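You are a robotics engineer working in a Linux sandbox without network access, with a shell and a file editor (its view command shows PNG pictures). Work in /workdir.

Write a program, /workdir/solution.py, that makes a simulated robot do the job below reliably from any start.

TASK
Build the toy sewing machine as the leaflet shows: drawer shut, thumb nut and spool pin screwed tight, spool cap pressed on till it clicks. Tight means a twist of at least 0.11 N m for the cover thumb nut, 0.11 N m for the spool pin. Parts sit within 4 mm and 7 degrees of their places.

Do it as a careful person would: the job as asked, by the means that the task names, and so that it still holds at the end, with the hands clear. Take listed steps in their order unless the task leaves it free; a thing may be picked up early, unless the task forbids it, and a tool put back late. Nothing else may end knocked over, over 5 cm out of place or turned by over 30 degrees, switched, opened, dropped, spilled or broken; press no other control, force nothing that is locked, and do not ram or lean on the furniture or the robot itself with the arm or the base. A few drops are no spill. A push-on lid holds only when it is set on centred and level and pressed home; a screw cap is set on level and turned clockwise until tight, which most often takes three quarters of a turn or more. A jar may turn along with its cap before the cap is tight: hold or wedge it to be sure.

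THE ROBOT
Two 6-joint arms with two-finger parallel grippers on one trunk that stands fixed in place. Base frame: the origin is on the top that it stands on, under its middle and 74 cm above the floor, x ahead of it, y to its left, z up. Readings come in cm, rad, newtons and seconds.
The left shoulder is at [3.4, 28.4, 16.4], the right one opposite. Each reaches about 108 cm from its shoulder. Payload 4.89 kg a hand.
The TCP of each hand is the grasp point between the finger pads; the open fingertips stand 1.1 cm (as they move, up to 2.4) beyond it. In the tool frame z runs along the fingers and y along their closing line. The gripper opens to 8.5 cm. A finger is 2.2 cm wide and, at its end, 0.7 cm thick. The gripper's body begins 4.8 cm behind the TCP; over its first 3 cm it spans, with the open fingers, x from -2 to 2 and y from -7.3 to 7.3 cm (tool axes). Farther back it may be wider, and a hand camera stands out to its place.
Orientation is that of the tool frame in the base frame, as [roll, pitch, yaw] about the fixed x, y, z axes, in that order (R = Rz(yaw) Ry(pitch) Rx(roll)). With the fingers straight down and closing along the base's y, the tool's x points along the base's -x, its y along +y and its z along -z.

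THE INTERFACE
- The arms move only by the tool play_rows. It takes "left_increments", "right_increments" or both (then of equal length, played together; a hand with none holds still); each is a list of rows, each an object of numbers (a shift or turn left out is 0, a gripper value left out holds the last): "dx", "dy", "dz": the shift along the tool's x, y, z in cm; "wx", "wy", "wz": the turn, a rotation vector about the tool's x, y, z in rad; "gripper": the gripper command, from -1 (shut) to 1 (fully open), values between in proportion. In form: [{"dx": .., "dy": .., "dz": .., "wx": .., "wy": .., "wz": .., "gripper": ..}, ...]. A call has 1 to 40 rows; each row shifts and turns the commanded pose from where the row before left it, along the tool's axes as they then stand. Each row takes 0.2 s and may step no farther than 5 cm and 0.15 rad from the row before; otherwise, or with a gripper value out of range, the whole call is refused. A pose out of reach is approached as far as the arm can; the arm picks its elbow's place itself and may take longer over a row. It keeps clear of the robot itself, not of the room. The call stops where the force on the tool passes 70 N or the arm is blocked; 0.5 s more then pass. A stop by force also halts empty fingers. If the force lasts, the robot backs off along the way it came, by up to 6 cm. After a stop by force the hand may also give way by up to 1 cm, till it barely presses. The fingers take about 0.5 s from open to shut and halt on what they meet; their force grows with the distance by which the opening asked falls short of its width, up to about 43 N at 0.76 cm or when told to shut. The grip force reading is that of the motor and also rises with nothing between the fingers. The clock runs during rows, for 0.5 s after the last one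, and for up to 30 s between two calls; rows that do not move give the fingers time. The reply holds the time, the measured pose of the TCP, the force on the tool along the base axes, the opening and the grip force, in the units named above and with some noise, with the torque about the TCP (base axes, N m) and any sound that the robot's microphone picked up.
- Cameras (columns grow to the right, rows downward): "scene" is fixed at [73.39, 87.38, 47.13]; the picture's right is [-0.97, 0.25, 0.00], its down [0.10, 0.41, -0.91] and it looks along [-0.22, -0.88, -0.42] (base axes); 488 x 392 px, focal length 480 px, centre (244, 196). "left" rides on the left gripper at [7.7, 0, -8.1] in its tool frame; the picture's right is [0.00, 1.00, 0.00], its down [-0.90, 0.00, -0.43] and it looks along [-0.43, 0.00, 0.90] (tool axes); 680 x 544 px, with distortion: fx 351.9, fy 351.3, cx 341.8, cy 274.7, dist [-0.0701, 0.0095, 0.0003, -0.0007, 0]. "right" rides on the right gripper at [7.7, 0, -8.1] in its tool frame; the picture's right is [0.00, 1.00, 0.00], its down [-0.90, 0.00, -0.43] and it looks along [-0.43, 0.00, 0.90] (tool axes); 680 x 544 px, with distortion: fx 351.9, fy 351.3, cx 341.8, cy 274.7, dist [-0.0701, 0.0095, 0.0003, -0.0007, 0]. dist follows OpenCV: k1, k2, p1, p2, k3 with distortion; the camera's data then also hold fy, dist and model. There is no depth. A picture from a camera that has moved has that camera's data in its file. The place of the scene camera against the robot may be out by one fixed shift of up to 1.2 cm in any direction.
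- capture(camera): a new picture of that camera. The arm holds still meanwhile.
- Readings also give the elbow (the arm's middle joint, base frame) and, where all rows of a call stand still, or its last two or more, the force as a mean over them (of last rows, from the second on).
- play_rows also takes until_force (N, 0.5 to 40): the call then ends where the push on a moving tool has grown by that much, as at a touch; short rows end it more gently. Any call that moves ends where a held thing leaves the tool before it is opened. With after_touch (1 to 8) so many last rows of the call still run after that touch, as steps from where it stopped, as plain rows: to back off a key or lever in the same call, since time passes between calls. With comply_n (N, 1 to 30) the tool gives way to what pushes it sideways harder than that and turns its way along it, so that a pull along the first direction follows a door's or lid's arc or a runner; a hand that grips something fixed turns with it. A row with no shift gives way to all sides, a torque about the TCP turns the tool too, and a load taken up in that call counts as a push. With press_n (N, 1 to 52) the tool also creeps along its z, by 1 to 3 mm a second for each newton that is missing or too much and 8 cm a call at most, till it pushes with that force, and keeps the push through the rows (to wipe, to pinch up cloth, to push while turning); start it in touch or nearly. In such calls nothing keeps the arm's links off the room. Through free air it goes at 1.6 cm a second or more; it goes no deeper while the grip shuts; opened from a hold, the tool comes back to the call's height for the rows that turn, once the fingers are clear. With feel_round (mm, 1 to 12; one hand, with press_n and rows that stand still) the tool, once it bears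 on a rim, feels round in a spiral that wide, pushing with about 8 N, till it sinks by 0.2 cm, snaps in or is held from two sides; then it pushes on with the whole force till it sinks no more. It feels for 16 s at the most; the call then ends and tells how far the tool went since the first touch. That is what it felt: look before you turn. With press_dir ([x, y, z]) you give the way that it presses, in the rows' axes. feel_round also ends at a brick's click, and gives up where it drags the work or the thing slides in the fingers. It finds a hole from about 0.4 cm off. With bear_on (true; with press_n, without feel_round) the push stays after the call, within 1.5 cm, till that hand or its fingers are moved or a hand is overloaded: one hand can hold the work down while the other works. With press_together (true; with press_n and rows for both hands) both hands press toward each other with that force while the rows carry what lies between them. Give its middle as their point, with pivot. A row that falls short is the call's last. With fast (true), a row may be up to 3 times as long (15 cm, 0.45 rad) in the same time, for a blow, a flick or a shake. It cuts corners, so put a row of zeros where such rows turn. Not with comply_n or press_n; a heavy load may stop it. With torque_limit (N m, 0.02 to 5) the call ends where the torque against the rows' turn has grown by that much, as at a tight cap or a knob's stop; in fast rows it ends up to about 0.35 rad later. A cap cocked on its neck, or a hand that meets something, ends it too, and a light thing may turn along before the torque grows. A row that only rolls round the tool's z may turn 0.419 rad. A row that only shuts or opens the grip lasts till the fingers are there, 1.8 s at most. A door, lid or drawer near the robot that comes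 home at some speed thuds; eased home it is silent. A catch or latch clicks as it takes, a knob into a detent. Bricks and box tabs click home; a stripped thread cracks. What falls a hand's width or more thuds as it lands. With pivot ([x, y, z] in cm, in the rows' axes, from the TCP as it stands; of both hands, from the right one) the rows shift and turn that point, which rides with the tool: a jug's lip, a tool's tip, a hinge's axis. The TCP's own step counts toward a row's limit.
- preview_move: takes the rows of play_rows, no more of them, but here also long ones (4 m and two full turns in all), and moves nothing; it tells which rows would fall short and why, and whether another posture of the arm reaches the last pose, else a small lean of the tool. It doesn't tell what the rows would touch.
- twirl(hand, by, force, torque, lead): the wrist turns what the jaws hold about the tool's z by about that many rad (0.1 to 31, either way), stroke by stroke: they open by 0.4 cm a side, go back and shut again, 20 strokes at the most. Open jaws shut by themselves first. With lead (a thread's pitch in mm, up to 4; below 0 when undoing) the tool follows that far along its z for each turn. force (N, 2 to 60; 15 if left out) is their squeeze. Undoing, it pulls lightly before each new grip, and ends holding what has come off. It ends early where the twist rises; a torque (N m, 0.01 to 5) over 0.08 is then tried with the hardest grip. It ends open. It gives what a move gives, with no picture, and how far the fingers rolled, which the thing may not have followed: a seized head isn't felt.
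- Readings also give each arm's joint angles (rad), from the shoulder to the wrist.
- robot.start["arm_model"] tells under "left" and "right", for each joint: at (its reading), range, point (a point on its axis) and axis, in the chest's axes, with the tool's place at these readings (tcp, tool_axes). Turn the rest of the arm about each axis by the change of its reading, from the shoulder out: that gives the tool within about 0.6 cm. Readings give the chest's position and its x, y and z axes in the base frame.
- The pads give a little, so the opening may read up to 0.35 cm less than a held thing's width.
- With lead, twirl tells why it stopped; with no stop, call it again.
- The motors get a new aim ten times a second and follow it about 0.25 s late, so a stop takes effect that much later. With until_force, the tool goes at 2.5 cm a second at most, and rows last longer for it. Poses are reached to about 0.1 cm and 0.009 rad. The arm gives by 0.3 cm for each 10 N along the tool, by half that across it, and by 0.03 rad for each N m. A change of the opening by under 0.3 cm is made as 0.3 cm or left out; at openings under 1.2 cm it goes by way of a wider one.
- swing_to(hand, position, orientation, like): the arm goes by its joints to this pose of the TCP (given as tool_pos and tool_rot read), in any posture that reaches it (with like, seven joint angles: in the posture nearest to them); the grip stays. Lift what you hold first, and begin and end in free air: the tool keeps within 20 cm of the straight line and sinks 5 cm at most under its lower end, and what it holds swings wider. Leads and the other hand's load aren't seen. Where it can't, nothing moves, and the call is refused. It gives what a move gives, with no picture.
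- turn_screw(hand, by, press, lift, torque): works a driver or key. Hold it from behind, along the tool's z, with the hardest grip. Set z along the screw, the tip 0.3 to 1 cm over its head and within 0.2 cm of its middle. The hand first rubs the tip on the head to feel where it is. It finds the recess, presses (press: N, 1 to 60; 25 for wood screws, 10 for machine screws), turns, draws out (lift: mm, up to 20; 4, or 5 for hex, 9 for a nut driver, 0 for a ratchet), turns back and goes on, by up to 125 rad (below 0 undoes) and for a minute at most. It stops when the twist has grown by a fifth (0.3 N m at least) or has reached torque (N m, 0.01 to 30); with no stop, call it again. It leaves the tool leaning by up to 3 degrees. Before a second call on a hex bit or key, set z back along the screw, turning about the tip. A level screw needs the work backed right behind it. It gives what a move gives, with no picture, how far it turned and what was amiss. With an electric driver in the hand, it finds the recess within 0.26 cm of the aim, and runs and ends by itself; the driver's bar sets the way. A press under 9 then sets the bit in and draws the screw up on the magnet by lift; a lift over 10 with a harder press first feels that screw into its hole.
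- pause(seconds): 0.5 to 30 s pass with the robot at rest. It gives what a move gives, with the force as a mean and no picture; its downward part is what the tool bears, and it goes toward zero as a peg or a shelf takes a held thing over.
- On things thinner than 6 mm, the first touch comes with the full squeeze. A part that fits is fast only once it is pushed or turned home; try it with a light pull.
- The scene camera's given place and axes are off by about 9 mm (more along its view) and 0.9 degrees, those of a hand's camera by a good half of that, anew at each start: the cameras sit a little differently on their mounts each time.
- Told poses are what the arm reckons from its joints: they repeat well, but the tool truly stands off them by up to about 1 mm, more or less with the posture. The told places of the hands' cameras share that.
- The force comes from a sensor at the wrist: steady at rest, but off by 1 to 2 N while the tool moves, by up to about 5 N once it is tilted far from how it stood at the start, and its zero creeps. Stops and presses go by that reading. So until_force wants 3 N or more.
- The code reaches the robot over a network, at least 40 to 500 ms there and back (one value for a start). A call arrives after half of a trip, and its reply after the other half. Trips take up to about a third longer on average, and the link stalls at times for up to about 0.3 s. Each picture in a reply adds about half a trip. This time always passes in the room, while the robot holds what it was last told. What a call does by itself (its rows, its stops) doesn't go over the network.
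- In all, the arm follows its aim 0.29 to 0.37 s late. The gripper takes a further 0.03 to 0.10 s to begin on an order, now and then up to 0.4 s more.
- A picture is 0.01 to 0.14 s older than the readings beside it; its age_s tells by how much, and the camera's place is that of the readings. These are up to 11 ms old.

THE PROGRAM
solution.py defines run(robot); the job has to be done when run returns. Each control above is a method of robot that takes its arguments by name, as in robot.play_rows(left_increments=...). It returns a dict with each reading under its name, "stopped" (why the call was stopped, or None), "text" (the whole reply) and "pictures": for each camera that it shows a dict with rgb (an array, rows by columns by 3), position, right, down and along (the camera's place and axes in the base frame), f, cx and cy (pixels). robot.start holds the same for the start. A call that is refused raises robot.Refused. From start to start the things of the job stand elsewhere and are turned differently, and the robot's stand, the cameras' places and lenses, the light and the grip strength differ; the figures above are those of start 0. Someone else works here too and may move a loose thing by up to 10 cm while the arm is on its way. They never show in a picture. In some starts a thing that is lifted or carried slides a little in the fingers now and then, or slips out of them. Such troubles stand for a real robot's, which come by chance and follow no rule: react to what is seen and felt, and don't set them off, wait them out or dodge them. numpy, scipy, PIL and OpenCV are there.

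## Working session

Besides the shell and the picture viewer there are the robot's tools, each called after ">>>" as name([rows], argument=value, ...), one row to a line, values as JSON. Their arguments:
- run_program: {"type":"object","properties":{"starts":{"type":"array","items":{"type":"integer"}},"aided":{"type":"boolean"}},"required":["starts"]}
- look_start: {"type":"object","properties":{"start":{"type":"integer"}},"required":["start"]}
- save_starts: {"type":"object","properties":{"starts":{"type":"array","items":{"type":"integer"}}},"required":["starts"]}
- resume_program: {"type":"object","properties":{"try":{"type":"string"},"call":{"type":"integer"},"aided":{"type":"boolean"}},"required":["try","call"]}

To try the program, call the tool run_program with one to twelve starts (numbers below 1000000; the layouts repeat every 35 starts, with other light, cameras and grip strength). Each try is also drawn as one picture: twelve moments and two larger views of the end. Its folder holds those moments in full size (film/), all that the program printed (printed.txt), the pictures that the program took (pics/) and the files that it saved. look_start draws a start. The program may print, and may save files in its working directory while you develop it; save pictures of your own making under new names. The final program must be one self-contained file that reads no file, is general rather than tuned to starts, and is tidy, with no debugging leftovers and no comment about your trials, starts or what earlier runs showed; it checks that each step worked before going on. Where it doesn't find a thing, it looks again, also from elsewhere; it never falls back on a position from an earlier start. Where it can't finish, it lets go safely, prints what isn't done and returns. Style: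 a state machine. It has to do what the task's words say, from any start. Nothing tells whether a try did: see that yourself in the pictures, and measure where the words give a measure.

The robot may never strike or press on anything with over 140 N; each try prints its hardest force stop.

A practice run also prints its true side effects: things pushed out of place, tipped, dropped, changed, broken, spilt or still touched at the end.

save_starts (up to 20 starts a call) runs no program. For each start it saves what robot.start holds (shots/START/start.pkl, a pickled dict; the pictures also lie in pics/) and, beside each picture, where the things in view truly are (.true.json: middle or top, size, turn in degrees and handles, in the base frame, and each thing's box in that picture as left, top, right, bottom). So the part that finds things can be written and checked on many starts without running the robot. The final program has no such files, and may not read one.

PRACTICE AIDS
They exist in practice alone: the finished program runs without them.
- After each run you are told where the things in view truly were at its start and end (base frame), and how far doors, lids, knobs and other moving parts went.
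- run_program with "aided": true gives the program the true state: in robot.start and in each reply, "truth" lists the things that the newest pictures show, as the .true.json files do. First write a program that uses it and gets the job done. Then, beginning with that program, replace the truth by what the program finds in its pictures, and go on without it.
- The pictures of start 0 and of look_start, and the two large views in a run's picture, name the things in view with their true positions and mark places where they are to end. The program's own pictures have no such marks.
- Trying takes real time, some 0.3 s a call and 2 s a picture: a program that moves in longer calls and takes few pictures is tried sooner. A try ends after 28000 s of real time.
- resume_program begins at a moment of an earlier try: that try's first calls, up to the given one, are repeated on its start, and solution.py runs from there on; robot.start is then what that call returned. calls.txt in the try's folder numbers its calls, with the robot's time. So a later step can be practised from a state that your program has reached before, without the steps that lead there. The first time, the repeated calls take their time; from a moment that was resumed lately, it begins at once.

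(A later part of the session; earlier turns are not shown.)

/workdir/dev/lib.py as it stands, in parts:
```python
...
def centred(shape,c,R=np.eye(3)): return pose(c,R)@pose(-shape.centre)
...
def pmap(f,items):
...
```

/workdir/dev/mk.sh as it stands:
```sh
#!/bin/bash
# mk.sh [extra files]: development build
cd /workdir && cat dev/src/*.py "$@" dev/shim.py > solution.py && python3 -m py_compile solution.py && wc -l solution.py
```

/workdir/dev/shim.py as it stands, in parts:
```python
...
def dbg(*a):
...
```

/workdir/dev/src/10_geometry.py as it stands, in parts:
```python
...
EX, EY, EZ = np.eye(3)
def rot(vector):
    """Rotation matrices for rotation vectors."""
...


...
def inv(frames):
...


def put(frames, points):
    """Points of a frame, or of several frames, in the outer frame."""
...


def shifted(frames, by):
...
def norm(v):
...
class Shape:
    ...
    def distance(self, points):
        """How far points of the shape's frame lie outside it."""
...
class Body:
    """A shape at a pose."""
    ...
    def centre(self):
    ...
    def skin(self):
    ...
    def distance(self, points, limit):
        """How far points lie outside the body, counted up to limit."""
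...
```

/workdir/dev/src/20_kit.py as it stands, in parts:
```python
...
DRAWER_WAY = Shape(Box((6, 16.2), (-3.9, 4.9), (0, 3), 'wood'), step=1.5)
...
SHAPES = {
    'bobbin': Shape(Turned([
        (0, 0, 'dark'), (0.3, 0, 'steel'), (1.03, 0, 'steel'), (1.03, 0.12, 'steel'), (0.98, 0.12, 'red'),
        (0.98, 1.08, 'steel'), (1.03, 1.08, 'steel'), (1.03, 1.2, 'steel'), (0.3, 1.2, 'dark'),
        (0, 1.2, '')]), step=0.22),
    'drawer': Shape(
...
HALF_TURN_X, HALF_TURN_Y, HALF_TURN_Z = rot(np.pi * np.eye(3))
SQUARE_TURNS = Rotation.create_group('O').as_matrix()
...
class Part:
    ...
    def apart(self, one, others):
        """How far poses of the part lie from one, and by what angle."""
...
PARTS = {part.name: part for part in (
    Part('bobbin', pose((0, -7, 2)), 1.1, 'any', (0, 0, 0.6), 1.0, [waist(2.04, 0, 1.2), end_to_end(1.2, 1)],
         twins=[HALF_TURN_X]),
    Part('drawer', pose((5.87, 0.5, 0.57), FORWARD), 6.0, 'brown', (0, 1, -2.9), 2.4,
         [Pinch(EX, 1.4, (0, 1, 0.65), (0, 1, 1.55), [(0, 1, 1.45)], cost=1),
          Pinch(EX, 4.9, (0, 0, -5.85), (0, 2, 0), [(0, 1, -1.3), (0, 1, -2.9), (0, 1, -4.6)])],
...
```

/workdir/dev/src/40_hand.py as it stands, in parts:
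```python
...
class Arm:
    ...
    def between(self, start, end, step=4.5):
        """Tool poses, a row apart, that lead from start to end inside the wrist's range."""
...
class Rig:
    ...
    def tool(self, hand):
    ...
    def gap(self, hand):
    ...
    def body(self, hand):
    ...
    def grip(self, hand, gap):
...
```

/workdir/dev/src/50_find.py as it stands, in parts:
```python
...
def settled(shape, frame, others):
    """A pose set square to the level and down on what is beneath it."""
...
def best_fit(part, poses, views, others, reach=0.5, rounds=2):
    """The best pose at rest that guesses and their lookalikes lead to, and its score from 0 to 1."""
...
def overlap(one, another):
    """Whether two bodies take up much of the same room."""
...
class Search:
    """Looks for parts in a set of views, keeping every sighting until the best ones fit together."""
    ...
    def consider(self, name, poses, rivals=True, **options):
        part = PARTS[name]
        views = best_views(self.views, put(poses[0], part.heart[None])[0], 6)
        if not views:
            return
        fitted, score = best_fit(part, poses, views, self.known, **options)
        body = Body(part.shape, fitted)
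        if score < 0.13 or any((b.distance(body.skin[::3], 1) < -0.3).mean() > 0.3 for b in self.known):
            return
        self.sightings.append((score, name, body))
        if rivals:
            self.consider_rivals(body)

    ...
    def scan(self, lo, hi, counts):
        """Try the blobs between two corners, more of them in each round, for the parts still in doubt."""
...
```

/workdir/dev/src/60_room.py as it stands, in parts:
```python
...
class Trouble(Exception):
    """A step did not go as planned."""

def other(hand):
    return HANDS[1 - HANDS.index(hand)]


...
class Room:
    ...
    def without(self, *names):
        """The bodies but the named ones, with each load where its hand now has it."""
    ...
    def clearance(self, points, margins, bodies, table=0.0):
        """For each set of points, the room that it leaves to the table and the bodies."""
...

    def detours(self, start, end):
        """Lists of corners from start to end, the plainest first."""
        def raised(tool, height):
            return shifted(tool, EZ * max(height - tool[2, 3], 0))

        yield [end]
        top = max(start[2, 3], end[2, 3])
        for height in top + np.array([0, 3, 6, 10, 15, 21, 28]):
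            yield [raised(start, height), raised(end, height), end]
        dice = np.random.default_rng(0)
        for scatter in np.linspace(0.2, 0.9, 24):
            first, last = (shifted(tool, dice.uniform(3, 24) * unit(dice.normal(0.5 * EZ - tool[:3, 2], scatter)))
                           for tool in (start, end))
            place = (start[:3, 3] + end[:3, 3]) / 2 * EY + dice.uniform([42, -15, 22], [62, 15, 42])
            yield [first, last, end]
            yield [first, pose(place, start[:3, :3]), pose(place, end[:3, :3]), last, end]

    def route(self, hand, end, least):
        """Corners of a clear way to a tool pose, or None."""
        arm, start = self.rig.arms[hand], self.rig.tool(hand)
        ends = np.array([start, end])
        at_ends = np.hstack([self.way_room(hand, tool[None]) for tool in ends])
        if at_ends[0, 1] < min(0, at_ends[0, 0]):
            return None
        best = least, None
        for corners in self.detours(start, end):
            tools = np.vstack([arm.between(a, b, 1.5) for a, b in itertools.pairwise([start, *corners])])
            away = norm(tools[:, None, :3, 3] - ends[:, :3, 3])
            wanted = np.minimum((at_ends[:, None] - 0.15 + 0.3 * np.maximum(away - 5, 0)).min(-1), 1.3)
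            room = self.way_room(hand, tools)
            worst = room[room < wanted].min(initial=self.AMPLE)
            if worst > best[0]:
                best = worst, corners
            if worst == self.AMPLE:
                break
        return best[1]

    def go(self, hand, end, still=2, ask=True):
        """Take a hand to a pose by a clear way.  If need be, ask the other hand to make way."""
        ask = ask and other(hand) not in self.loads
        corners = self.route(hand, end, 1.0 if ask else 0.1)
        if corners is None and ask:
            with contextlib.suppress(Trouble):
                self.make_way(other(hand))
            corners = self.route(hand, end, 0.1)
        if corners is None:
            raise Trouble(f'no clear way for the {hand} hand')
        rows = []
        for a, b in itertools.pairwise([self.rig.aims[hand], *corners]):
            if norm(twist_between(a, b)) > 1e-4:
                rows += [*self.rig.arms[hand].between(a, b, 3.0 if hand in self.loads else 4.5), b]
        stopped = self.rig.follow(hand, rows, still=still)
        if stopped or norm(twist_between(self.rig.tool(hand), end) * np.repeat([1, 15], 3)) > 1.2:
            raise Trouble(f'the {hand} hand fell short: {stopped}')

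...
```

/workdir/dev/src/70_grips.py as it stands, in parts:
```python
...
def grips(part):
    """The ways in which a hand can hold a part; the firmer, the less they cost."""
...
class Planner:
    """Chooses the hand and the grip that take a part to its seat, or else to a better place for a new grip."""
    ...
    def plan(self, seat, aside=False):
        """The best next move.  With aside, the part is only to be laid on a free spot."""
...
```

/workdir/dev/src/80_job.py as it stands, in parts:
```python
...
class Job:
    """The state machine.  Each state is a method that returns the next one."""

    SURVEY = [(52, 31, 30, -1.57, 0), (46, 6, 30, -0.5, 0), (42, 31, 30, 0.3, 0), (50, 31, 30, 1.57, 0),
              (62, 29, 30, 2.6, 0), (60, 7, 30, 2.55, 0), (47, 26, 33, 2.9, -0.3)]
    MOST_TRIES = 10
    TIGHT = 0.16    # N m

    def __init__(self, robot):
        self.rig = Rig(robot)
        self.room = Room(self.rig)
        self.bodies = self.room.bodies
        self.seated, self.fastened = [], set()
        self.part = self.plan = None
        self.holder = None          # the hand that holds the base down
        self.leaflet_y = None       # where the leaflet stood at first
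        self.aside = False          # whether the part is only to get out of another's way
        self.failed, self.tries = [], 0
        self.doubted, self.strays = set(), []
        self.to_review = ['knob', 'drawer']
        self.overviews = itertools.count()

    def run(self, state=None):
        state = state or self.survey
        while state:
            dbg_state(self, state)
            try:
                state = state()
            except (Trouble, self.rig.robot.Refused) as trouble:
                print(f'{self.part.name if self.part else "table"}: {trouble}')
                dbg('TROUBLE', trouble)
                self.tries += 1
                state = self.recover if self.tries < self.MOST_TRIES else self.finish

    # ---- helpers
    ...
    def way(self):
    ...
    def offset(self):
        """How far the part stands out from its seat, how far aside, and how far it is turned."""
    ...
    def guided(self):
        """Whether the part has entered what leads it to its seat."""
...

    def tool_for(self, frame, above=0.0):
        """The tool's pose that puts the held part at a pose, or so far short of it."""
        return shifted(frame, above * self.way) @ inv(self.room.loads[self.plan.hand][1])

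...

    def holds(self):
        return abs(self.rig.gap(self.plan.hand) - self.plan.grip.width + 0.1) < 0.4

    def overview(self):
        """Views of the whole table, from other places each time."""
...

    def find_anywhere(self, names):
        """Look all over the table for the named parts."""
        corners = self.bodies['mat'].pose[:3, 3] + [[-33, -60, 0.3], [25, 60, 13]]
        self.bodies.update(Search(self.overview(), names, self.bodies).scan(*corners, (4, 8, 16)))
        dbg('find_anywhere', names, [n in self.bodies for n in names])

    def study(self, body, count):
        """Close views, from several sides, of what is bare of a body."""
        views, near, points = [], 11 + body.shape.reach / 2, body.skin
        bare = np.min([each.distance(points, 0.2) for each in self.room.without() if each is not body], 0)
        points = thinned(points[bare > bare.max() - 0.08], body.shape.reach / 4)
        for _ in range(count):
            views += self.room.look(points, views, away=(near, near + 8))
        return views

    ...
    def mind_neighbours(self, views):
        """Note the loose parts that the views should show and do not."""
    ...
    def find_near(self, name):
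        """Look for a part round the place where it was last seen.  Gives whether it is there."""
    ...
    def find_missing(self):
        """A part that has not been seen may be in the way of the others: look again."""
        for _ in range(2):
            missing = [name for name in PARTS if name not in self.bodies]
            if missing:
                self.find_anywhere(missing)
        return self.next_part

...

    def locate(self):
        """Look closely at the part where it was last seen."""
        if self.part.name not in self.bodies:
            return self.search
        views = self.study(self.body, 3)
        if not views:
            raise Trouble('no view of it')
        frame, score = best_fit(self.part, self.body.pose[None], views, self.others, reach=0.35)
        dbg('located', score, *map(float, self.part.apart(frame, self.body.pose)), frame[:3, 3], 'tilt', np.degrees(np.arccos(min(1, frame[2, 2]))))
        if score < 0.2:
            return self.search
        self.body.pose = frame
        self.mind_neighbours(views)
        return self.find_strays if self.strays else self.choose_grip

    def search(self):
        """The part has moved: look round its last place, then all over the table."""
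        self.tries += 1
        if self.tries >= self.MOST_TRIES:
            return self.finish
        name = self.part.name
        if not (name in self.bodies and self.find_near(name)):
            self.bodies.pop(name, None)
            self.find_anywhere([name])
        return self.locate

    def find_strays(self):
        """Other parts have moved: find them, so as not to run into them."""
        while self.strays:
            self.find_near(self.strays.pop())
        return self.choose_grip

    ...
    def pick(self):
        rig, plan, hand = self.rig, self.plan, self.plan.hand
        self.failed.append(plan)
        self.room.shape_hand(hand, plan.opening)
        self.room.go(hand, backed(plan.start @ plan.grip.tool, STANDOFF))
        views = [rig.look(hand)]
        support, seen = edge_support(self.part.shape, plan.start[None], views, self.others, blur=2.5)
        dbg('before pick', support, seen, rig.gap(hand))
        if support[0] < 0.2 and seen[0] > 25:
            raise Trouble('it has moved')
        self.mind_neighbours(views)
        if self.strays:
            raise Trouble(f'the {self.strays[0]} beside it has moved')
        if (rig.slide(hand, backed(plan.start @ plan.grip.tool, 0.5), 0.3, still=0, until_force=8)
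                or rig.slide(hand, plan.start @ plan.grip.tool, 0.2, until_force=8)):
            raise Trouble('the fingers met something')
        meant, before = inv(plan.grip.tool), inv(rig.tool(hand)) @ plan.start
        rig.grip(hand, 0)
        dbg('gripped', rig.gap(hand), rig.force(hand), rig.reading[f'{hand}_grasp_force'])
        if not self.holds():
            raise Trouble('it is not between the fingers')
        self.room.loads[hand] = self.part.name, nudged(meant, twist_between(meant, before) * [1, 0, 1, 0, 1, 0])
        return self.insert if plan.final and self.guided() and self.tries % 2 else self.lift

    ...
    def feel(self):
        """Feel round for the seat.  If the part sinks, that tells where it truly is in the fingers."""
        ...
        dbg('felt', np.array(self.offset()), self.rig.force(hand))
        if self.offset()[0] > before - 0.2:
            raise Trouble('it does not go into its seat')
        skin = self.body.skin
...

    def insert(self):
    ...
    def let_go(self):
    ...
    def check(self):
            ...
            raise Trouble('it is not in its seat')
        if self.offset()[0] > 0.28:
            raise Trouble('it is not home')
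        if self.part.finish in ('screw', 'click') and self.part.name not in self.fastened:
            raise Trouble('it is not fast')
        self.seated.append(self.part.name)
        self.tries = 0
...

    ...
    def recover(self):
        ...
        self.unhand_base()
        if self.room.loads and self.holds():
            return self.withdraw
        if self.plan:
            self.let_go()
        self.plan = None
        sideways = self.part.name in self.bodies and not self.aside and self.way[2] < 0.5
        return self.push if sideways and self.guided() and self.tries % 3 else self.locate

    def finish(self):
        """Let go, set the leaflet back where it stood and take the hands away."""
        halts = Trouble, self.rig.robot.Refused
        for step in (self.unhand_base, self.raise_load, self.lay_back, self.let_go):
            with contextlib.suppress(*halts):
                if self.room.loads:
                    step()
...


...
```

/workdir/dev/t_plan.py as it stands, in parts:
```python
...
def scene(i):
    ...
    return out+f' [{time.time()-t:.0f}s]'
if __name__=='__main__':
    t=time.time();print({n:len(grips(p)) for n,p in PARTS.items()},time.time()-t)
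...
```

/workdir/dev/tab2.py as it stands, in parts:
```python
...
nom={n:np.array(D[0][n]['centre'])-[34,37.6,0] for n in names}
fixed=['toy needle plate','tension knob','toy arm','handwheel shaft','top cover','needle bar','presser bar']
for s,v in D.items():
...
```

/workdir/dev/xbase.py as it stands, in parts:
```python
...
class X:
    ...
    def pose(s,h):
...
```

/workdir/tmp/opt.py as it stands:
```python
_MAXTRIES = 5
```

```bash
cd /workdir && cat > tmp/e4.py <<'E'
from dev.ed import *
sub(60,'''def other(hand):''','''class Lost(Trouble):
    """The part is not where it was thought to be."""


def other(hand):''')
sub(50,'''        if score < 0.13 or any((b.distance(body.skin[::3], 1) < -0.3).mean() > 0.3 for b in self.known):
            return
''','''        sunk = any((known.distance(body.skin[::3], 1) < -0.3).mean() > 0.3 for known in self.known)
        if score < 0.13 or sunk or any(overlap(body, known) for known in self.known if known.shape in SHAPES.values()):
            return
''')
sub(80,"MOST_TRIES = 10","MOST_TRIES = 14")
sub(80,"""                self.tries += 1
                state = self.recover if""","""                self.tries += 1
                self.lost = isinstance(trouble, Lost)
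                state = self.recover if""")
sub(80,"        self.failed, self.tries = [], 0\n","        self.failed, self.tries, self.lost = [], 0, False\n")
sub(80,"""    def holds(self):
        return abs(self.rig.gap(self.plan.hand) - self.plan.grip.width + 0.1) < 0.4
""","""    def holds(self, within=0.4):
        return abs(self.rig.gap(self.plan.hand) - self.plan.grip.width) < within
""")
sub(80,"""        if not self.holds():
            raise Trouble('it is not between""","""        if not self.holds(within=0.2):
            raise Trouble('it is not between""")
sub(80,"raise Trouble('it has moved')","raise Lost('it has moved')")
between(80,"    def find_anywhere(","    def study(",'''    def find_all(self):
        """Look all over the table for the loose parts, first where they were last seen."""
        search = Search(self.overview(), [name for name in PARTS if name not in self.seated], self.bodies)
        for name in set(search.names) & set(self.bodies):
            search.consider(name, self.bodies[name].pose[None], reach=0.3)
        found = search.scan(*self.bodies['mat'].pose[:3, 3] + [[-33, -60, 0.3], [25, 60, 20]], (4, 8, 16))
        dbg('find_all: not seen', set(search.names) - set(found), 'moved', {n: b.centre for n, b in found.items() if n not in self.bodies or norm(b.centre - self.bodies[n].centre) > 0.7})
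        self.bodies.update(found)

''')
between(80,"        for _ in range(2):\n            missing","        return self.next_part",'''        for _ in range(2):
            if set(PARTS) - set(self.bodies):
                self.find_all()
''')
between(80,"    def locate(self):","    def find_strays",'''    def locate(self):
        """Look closely at the part where it was last seen."""
        if self.part.name not in self.bodies:
            raise Lost('it is not to be seen')
        views = self.study(self.body, 3)
        if not views:
            raise Trouble('no view of it')
        frame, score = best_fit(self.part, self.body.pose[None], views, self.others, reach=0.35)
        dbg('located', score, *map(float, self.part.apart(frame, self.body.pose)), frame[:3, 3], 'tilt', np.degrees(np.arccos(min(1, frame[2, 2]))))
        if score < 0.2:
            raise Lost('it is not where it was')
        self.body.pose = frame
        if not self.aside and self.guided() and self.home() and self.fast() and self.tries % 3:
            return self.check
        self.mind_neighbours(views)
        return self.find_strays if self.strays else self.choose_grip

    def search(self):
        """The part has moved: look round its last place."""
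        return self.locate if self.part.name in self.bodies and self.find_near(self.part.name) else self.resurvey

    def resurvey(self):
        self.find_all()
        return self.locate

''')
sub(80,'''    def tool_for(self''','''    def home(self):
        return self.offset()[0] < 0.28

    def fast(self):
        return self.part.finish not in ('screw', 'click') or self.part.name in self.fastened

    def tool_for(self''')
sub(80,"        if self.offset()[0] > 0.28:\n","        if not self.home():\n")
sub(80,"        if self.part.finish in ('screw', 'click') and self.part.name not in self.fastened:\n","        if not self.fast():\n")
between(80,"        if self.room.loads and self.holds():","    def finish(",'''        if self.room.loads and self.holds():
            return self.withdraw
        lost = self.lost or bool(self.room.loads)
        if self.plan:
            self.let_go()
        self.plan = None
        if self.tries % 4 == 0:
            return self.resurvey
        if lost:
            return self.search
        sideways = not self.aside and self.way[2] < 0.5 and self.part.name in self.bodies
        return self.push if sideways and self.guided() and self.tries % 3 else self.locate

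''')
sub(80,"        if self.offset()[0] > before - 0.2:\n","        if self.offset()[0] > max(before - 0.2, 0.36):\n")
between(60,"    def detours(","        top = max(",'''    def detours(self, start, end, low):
        """Lists of corners from start to end, the plainest first.  With low, round things rather than over them."""
        def raised(tool, height):
            return shifted(tool, EZ * max(height - tool[2, 3], 0))

        yield [end]
        for above, aside, share in itertools.product((1.5, 5) * low, (0, 6, -6, 11), (0.75, 0.5, 0.25)):
            height = min(start[2, 3], end[2, 3]) + above
            via = shifted(end, (1 - share) * (start - end)[:3, 3] + aside * EX)
            via[2, 3] = height
            yield [raised(start, height), via, raised(via, end[2, 3] + above), raised(end, end[2, 3] + above), end]
''')
sub(60,"self.detours(start, end):","self.detours(start, end, hand in self.loads):")
sub(60,"3.0 if hand in self.loads else 4.5","2.5 if hand in self.loads else 4.5")
E
python3 tmp/e4.py; echo "_MAXTRIES = 9" > tmp/opt.py; dev/mk.sh tmp/opt.py
cat > dev/t_drop.py <<'E'
"""drop each part at random places in the scene of its step and see whether the planner gets it home"""
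import sys;sys.path.insert(0,'dev')
from t_plan import *
def rest(p,dice,room,xy):
    others=room.without(p.name)
    R=rot(EZ*dice.uniform(0,7))@SQUARE_TURNS[dice.integers(24)]
    if p.round and dice.random()<0.4: R=rot(EZ*dice.uniform(0,7))@[np.eye(3),HALF_TURN_X][dice.integers(2)]
    size=np.abs(R)@p.shape.size
    if size[2]>1.8*size[:2].min() and not(p.name=='pin' and R[2,2]>.9): return
    if p.plugged and R[2,2]>0.5: return
    if abs(R[2,2])<0.1 and p.name in('shaft','needle bar','presser bar'): R=rot(np.cross(R[:,2],EZ)*{'shaft':.19}.get(p.name,.045))@R
    f=centred(p.shape,(*xy,0),R);sk=put(f,p.shape.skin[::2]);zs=np.arange(22,0,-0.1)
    c=room.clearance(sk+zs[:,None,None]*EZ,0,others);f=shifted(f,EZ*zs[np.argmax(c<0.05)])
    sk=put(f,p.shape.skin);touch=sk[np.min([sk[:,2]]+[b.distance(sk,1) for b in others],0)<0.15]
    cen=Body(p.shape,f).centre
    if len(touch)<2 or (sk[:,2].min()>1.2 and (norm((touch.mean(0)-cen)[:2])>0.3 or len(touch)<6)) or touch[:,2].max()>sk[:,2].min()+0.3: return
    return f
def trial(k):
    dice=np.random.default_rng(k);names=sys.argv[2:] or list(PARTS);n=names[k%len(names)];p=PARTS[n];i=int(dice.integers(24));room=scene(i);done=[]
    for m,q in PARTS.items():
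        if m==n: break
        room.bodies[m].pose=room.bodies['base'].pose@q.seat;done.append(m)
    seat=room.bodies['base'].pose@p.seat
    if n=='drawer':
        for m in list(PARTS)[2:]:
            if Body(DRAWER_WAY,room.bodies['base'].pose).distance(room.bodies[m].skin,1).min()<0: room.bodies.pop(m)
    while True:
        t=dice.uniform(0,1);xy=(room.bodies[n].centre*(1-t)+t*seat[:3,3])[:2]+dice.normal(0,5,2)
        f=rest(p,dice,room,xy)
        if f is not None and room.bodies['leaflet'].distance(put(f,p.shape.skin),1).min()>0.2 and xy[0]>room.bodies['leaflet'].pose[0,3]-6: break
    room.bodies[n].pose=f;out=f'{k} L{i} {n} at {put(inv(room.bodies["base"].pose),room.bodies[n].centre[None])[0].round(1)} {room.bodies[n].centre[:2].round()} up {f[2,:3].round(1)}:';failed=[]
    if os.environ.get('KEEP'): return room,p,done,seat
    for s in range(5):
        pl=Planner(room,p,done,failed).plan(seat);failed.append(pl)
        if not pl: return 'NONE '+out
        out+=f' {pl.hand[0]}{pl.cost:.1f}'
        if pl.final: return ('ok ' if s<3 else 'LONG ')+out
        room.bodies[n].pose=settled(p.shape,pl.end,[room.bodies['mat']])
    return 'LOOP '+out
if __name__=='__main__':
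    for p in PARTS.values(): grips(p)
    for r in pmap(trial,eval('['+sys.argv[1]+']')): print(r,flush=True)
E
timeout 560 python3 dev/t_drop.py "*range(160)," > tmp/drop.txt; cut -d' ' -f1 tmp/drop.txt | sort | uniq -c; grep -v '^ok' tmp/drop.txt
```

```text
2586 solution.py
      7 LOOP
     23 NONE
    130 ok
NONE 7 L22 arm at [  0.6 -16.9   2.1] [ 46. -22.] up [1. 0. 0.]:
NONE 9 L10 cover at [ -8.3 -16.    2.1] [ 37. -16.] up [1. 0. 0.]:
NONE 23 L0 arm at [ 11.5 -14.3   2.1] [52. -9.] up [-1.  0.  0.]:
NONE 25 L12 cover at [  1.6 -17.2   2.1] [ 47. -17.] up [-1.  0.  0.]:
LOOP 29 L22 presser bar at [-8.3 39.5 -0.5] [37. 34.] up [ 0. -1.  0.]: l9.1 r9.5 l10.9 l10.9 l12.5
NONE 44 L16 needle bar at [-10.5  23.5   0.5] [35. 34.] up [ 0. -1.  0.]:
LOOP 45 L22 presser bar at [-2.8 16.5  0.5] [43. 11.] up [-1. -0.  0.]: r8.9 r9.5 l10.9 l10.9 l12.5
NONE 55 L23 arm at [-14.7 -30.8   2.1] [ 31. -36.] up [1. 0. 0.]:
NONE 61 L10 presser bar at [-0.5 14.8  0.5] [45. 15.] up [ 1. -0.  0.]:
NONE 71 L22 arm at [  1.4 -30.6   2.1] [ 47. -36.] up [-1.  0.  0.]:
NONE 73 L19 cover at [ -2.1 -15.3   2.1] [43. -5.] up [1. 0. 0.]:
LOOP 82 L17 plate at [-7.7 -9.9  2.4] [38. -5.] up [-1.  0.  0.]: r14.5 l15.0 l15.6 r16.3 r17.0
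NONE 87 L14 arm at [-10.6  -2.4   2.1] [35.  3.] up [1. 0. 0.]:
NONE 89 L20 cover at [  4.6 -22.3   2.1] [ 50. -17.] up [-1.  0.  0.]:
LOOP 93 L22 presser bar at [-9.8 10.3  0.5] [36.  5.] up [0. 1. 0.]: l8.9 r9.5 l11.0 l11.0 l12.4
LOOP 98 L8 plate at [ 17.5 -16.3   2.4] [ 63. -16.] up [-1.  0.  0.]: r14.2 l14.9 l15.6 r16.4 l17.6
NONE 105 L6 cover at [-11.6  -5.8   2.1] [34. -1.] up [-1.  0.  0.]:
NONE 109 L13 presser bar at [-1.8 12.9  0.5] [44. 13.] up [0. 1. 0.]:
NONE 113 L6 drawer at [18.3  2.9  2.5] [64.  8.] up [1. 0. 0.]:
NONE 121 L6 cover at [ -4.4 -25.7   2.1] [ 41. -21.] up [-1.  0.  0.]:
NONE 125 L10 presser bar at [-6.4 18.4  0.5] [39. 18.] up [0. 1. 0.]:
NONE 129 L13 drawer at [ 19.3 -27.3   2.4] [ 65. -27.] up [-1.  0.  0.]:
NONE 135 L11 arm at [ -8.3 -15.5   2.1] [ 37. -26.] up [1. 0. 0.]:
NONE 137 L11 cover at [ -3.1 -19.6   2.1] [ 42. -30.] up [1. 0. 0.]:
NONE 140 L15 needle bar at [ 9.9 10.4  0.5] [55.  5.] up [ 1. -0.  0.]:
LOOP 141 L9 presser bar at [ 1.7 24.7  0.5] [47. 30.] up [0. 1. 0.]: l9.1 l9.7 l10.4 l11.7 l11.8
NONE 145 L12 drawer at [ 12.8 -28.6   2.4] [ 58. -29.] up [1. 0. 0.]:
NONE 151 L17 arm at [  4.8 -14.7   2.1] [ 50. -10.] up [1. 0. 0.]:
NONE 153 L16 cover at [ -4.3 -14.3   2.1] [41. -4.] up [-1.  0.  0.]:
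LOOP 157 L0 presser bar at [-8.1 11.5  0.5] [32. 17.] up [1. 0. 0.]: l9.3 l9.9 l11.5 l11.6 l13.0
```

```bash
cd /workdir && ls && wc -l dev/src/*.py && ls dev tmp | head -100 && nproc
```

```text
__pycache__
dev
pics
runs
shots
solution.py
start0
tab.py
tmp
   307 dev/src/10_geometry.py
   235 dev/src/20_kit.py
   222 dev/src/30_vision.py
   202 dev/src/40_hand.py
   169 dev/src/45_colour.py
   221 dev/src/50_find.py
   236 dev/src/60_room.py
   243 dev/src/70_grips.py
   691 dev/src/80_job.py
  2526 total
dev:
ba.py
close.py
dims.py
dump.py
ed.py
fake.py
fit9.py
lib.py
mk.sh
mont.py
nt.sh
ortho.py
resume.py
shim.py
src
t_bundle.py
t_col.py
t_dims.py
t_drop.py
t_find.py
t_label.py
t_plan.py
t_static.py
tab2.py
tr.py
why.py
why2.py
x_close.py
x_survey.py
xbase.py

tmp:
a.png
b.png
col.pkl
drop.txt
e1.py
e2.py
e3.py
e4.py
exp1.py
exp2.py
exp3.py
find_all.txt
fit9.pkl
kept.pkl
known.py
log.pkl
notes.txt
opt.py
plan_all.txt
res.py
t1.py
t10.py
t11.py
t12.py
t13.py
t14.py
t2.py
t20.py
t21.py
t22.py
t3.py
t30.py
t31.py
t32.py
t33.py
t34.py
t35.py
t36.py
t37.py
t38.py
t39.py
t4.py
t40.py
t5.py
t6.py
t7.py
t8.py
t9.py
x1.py
2
```

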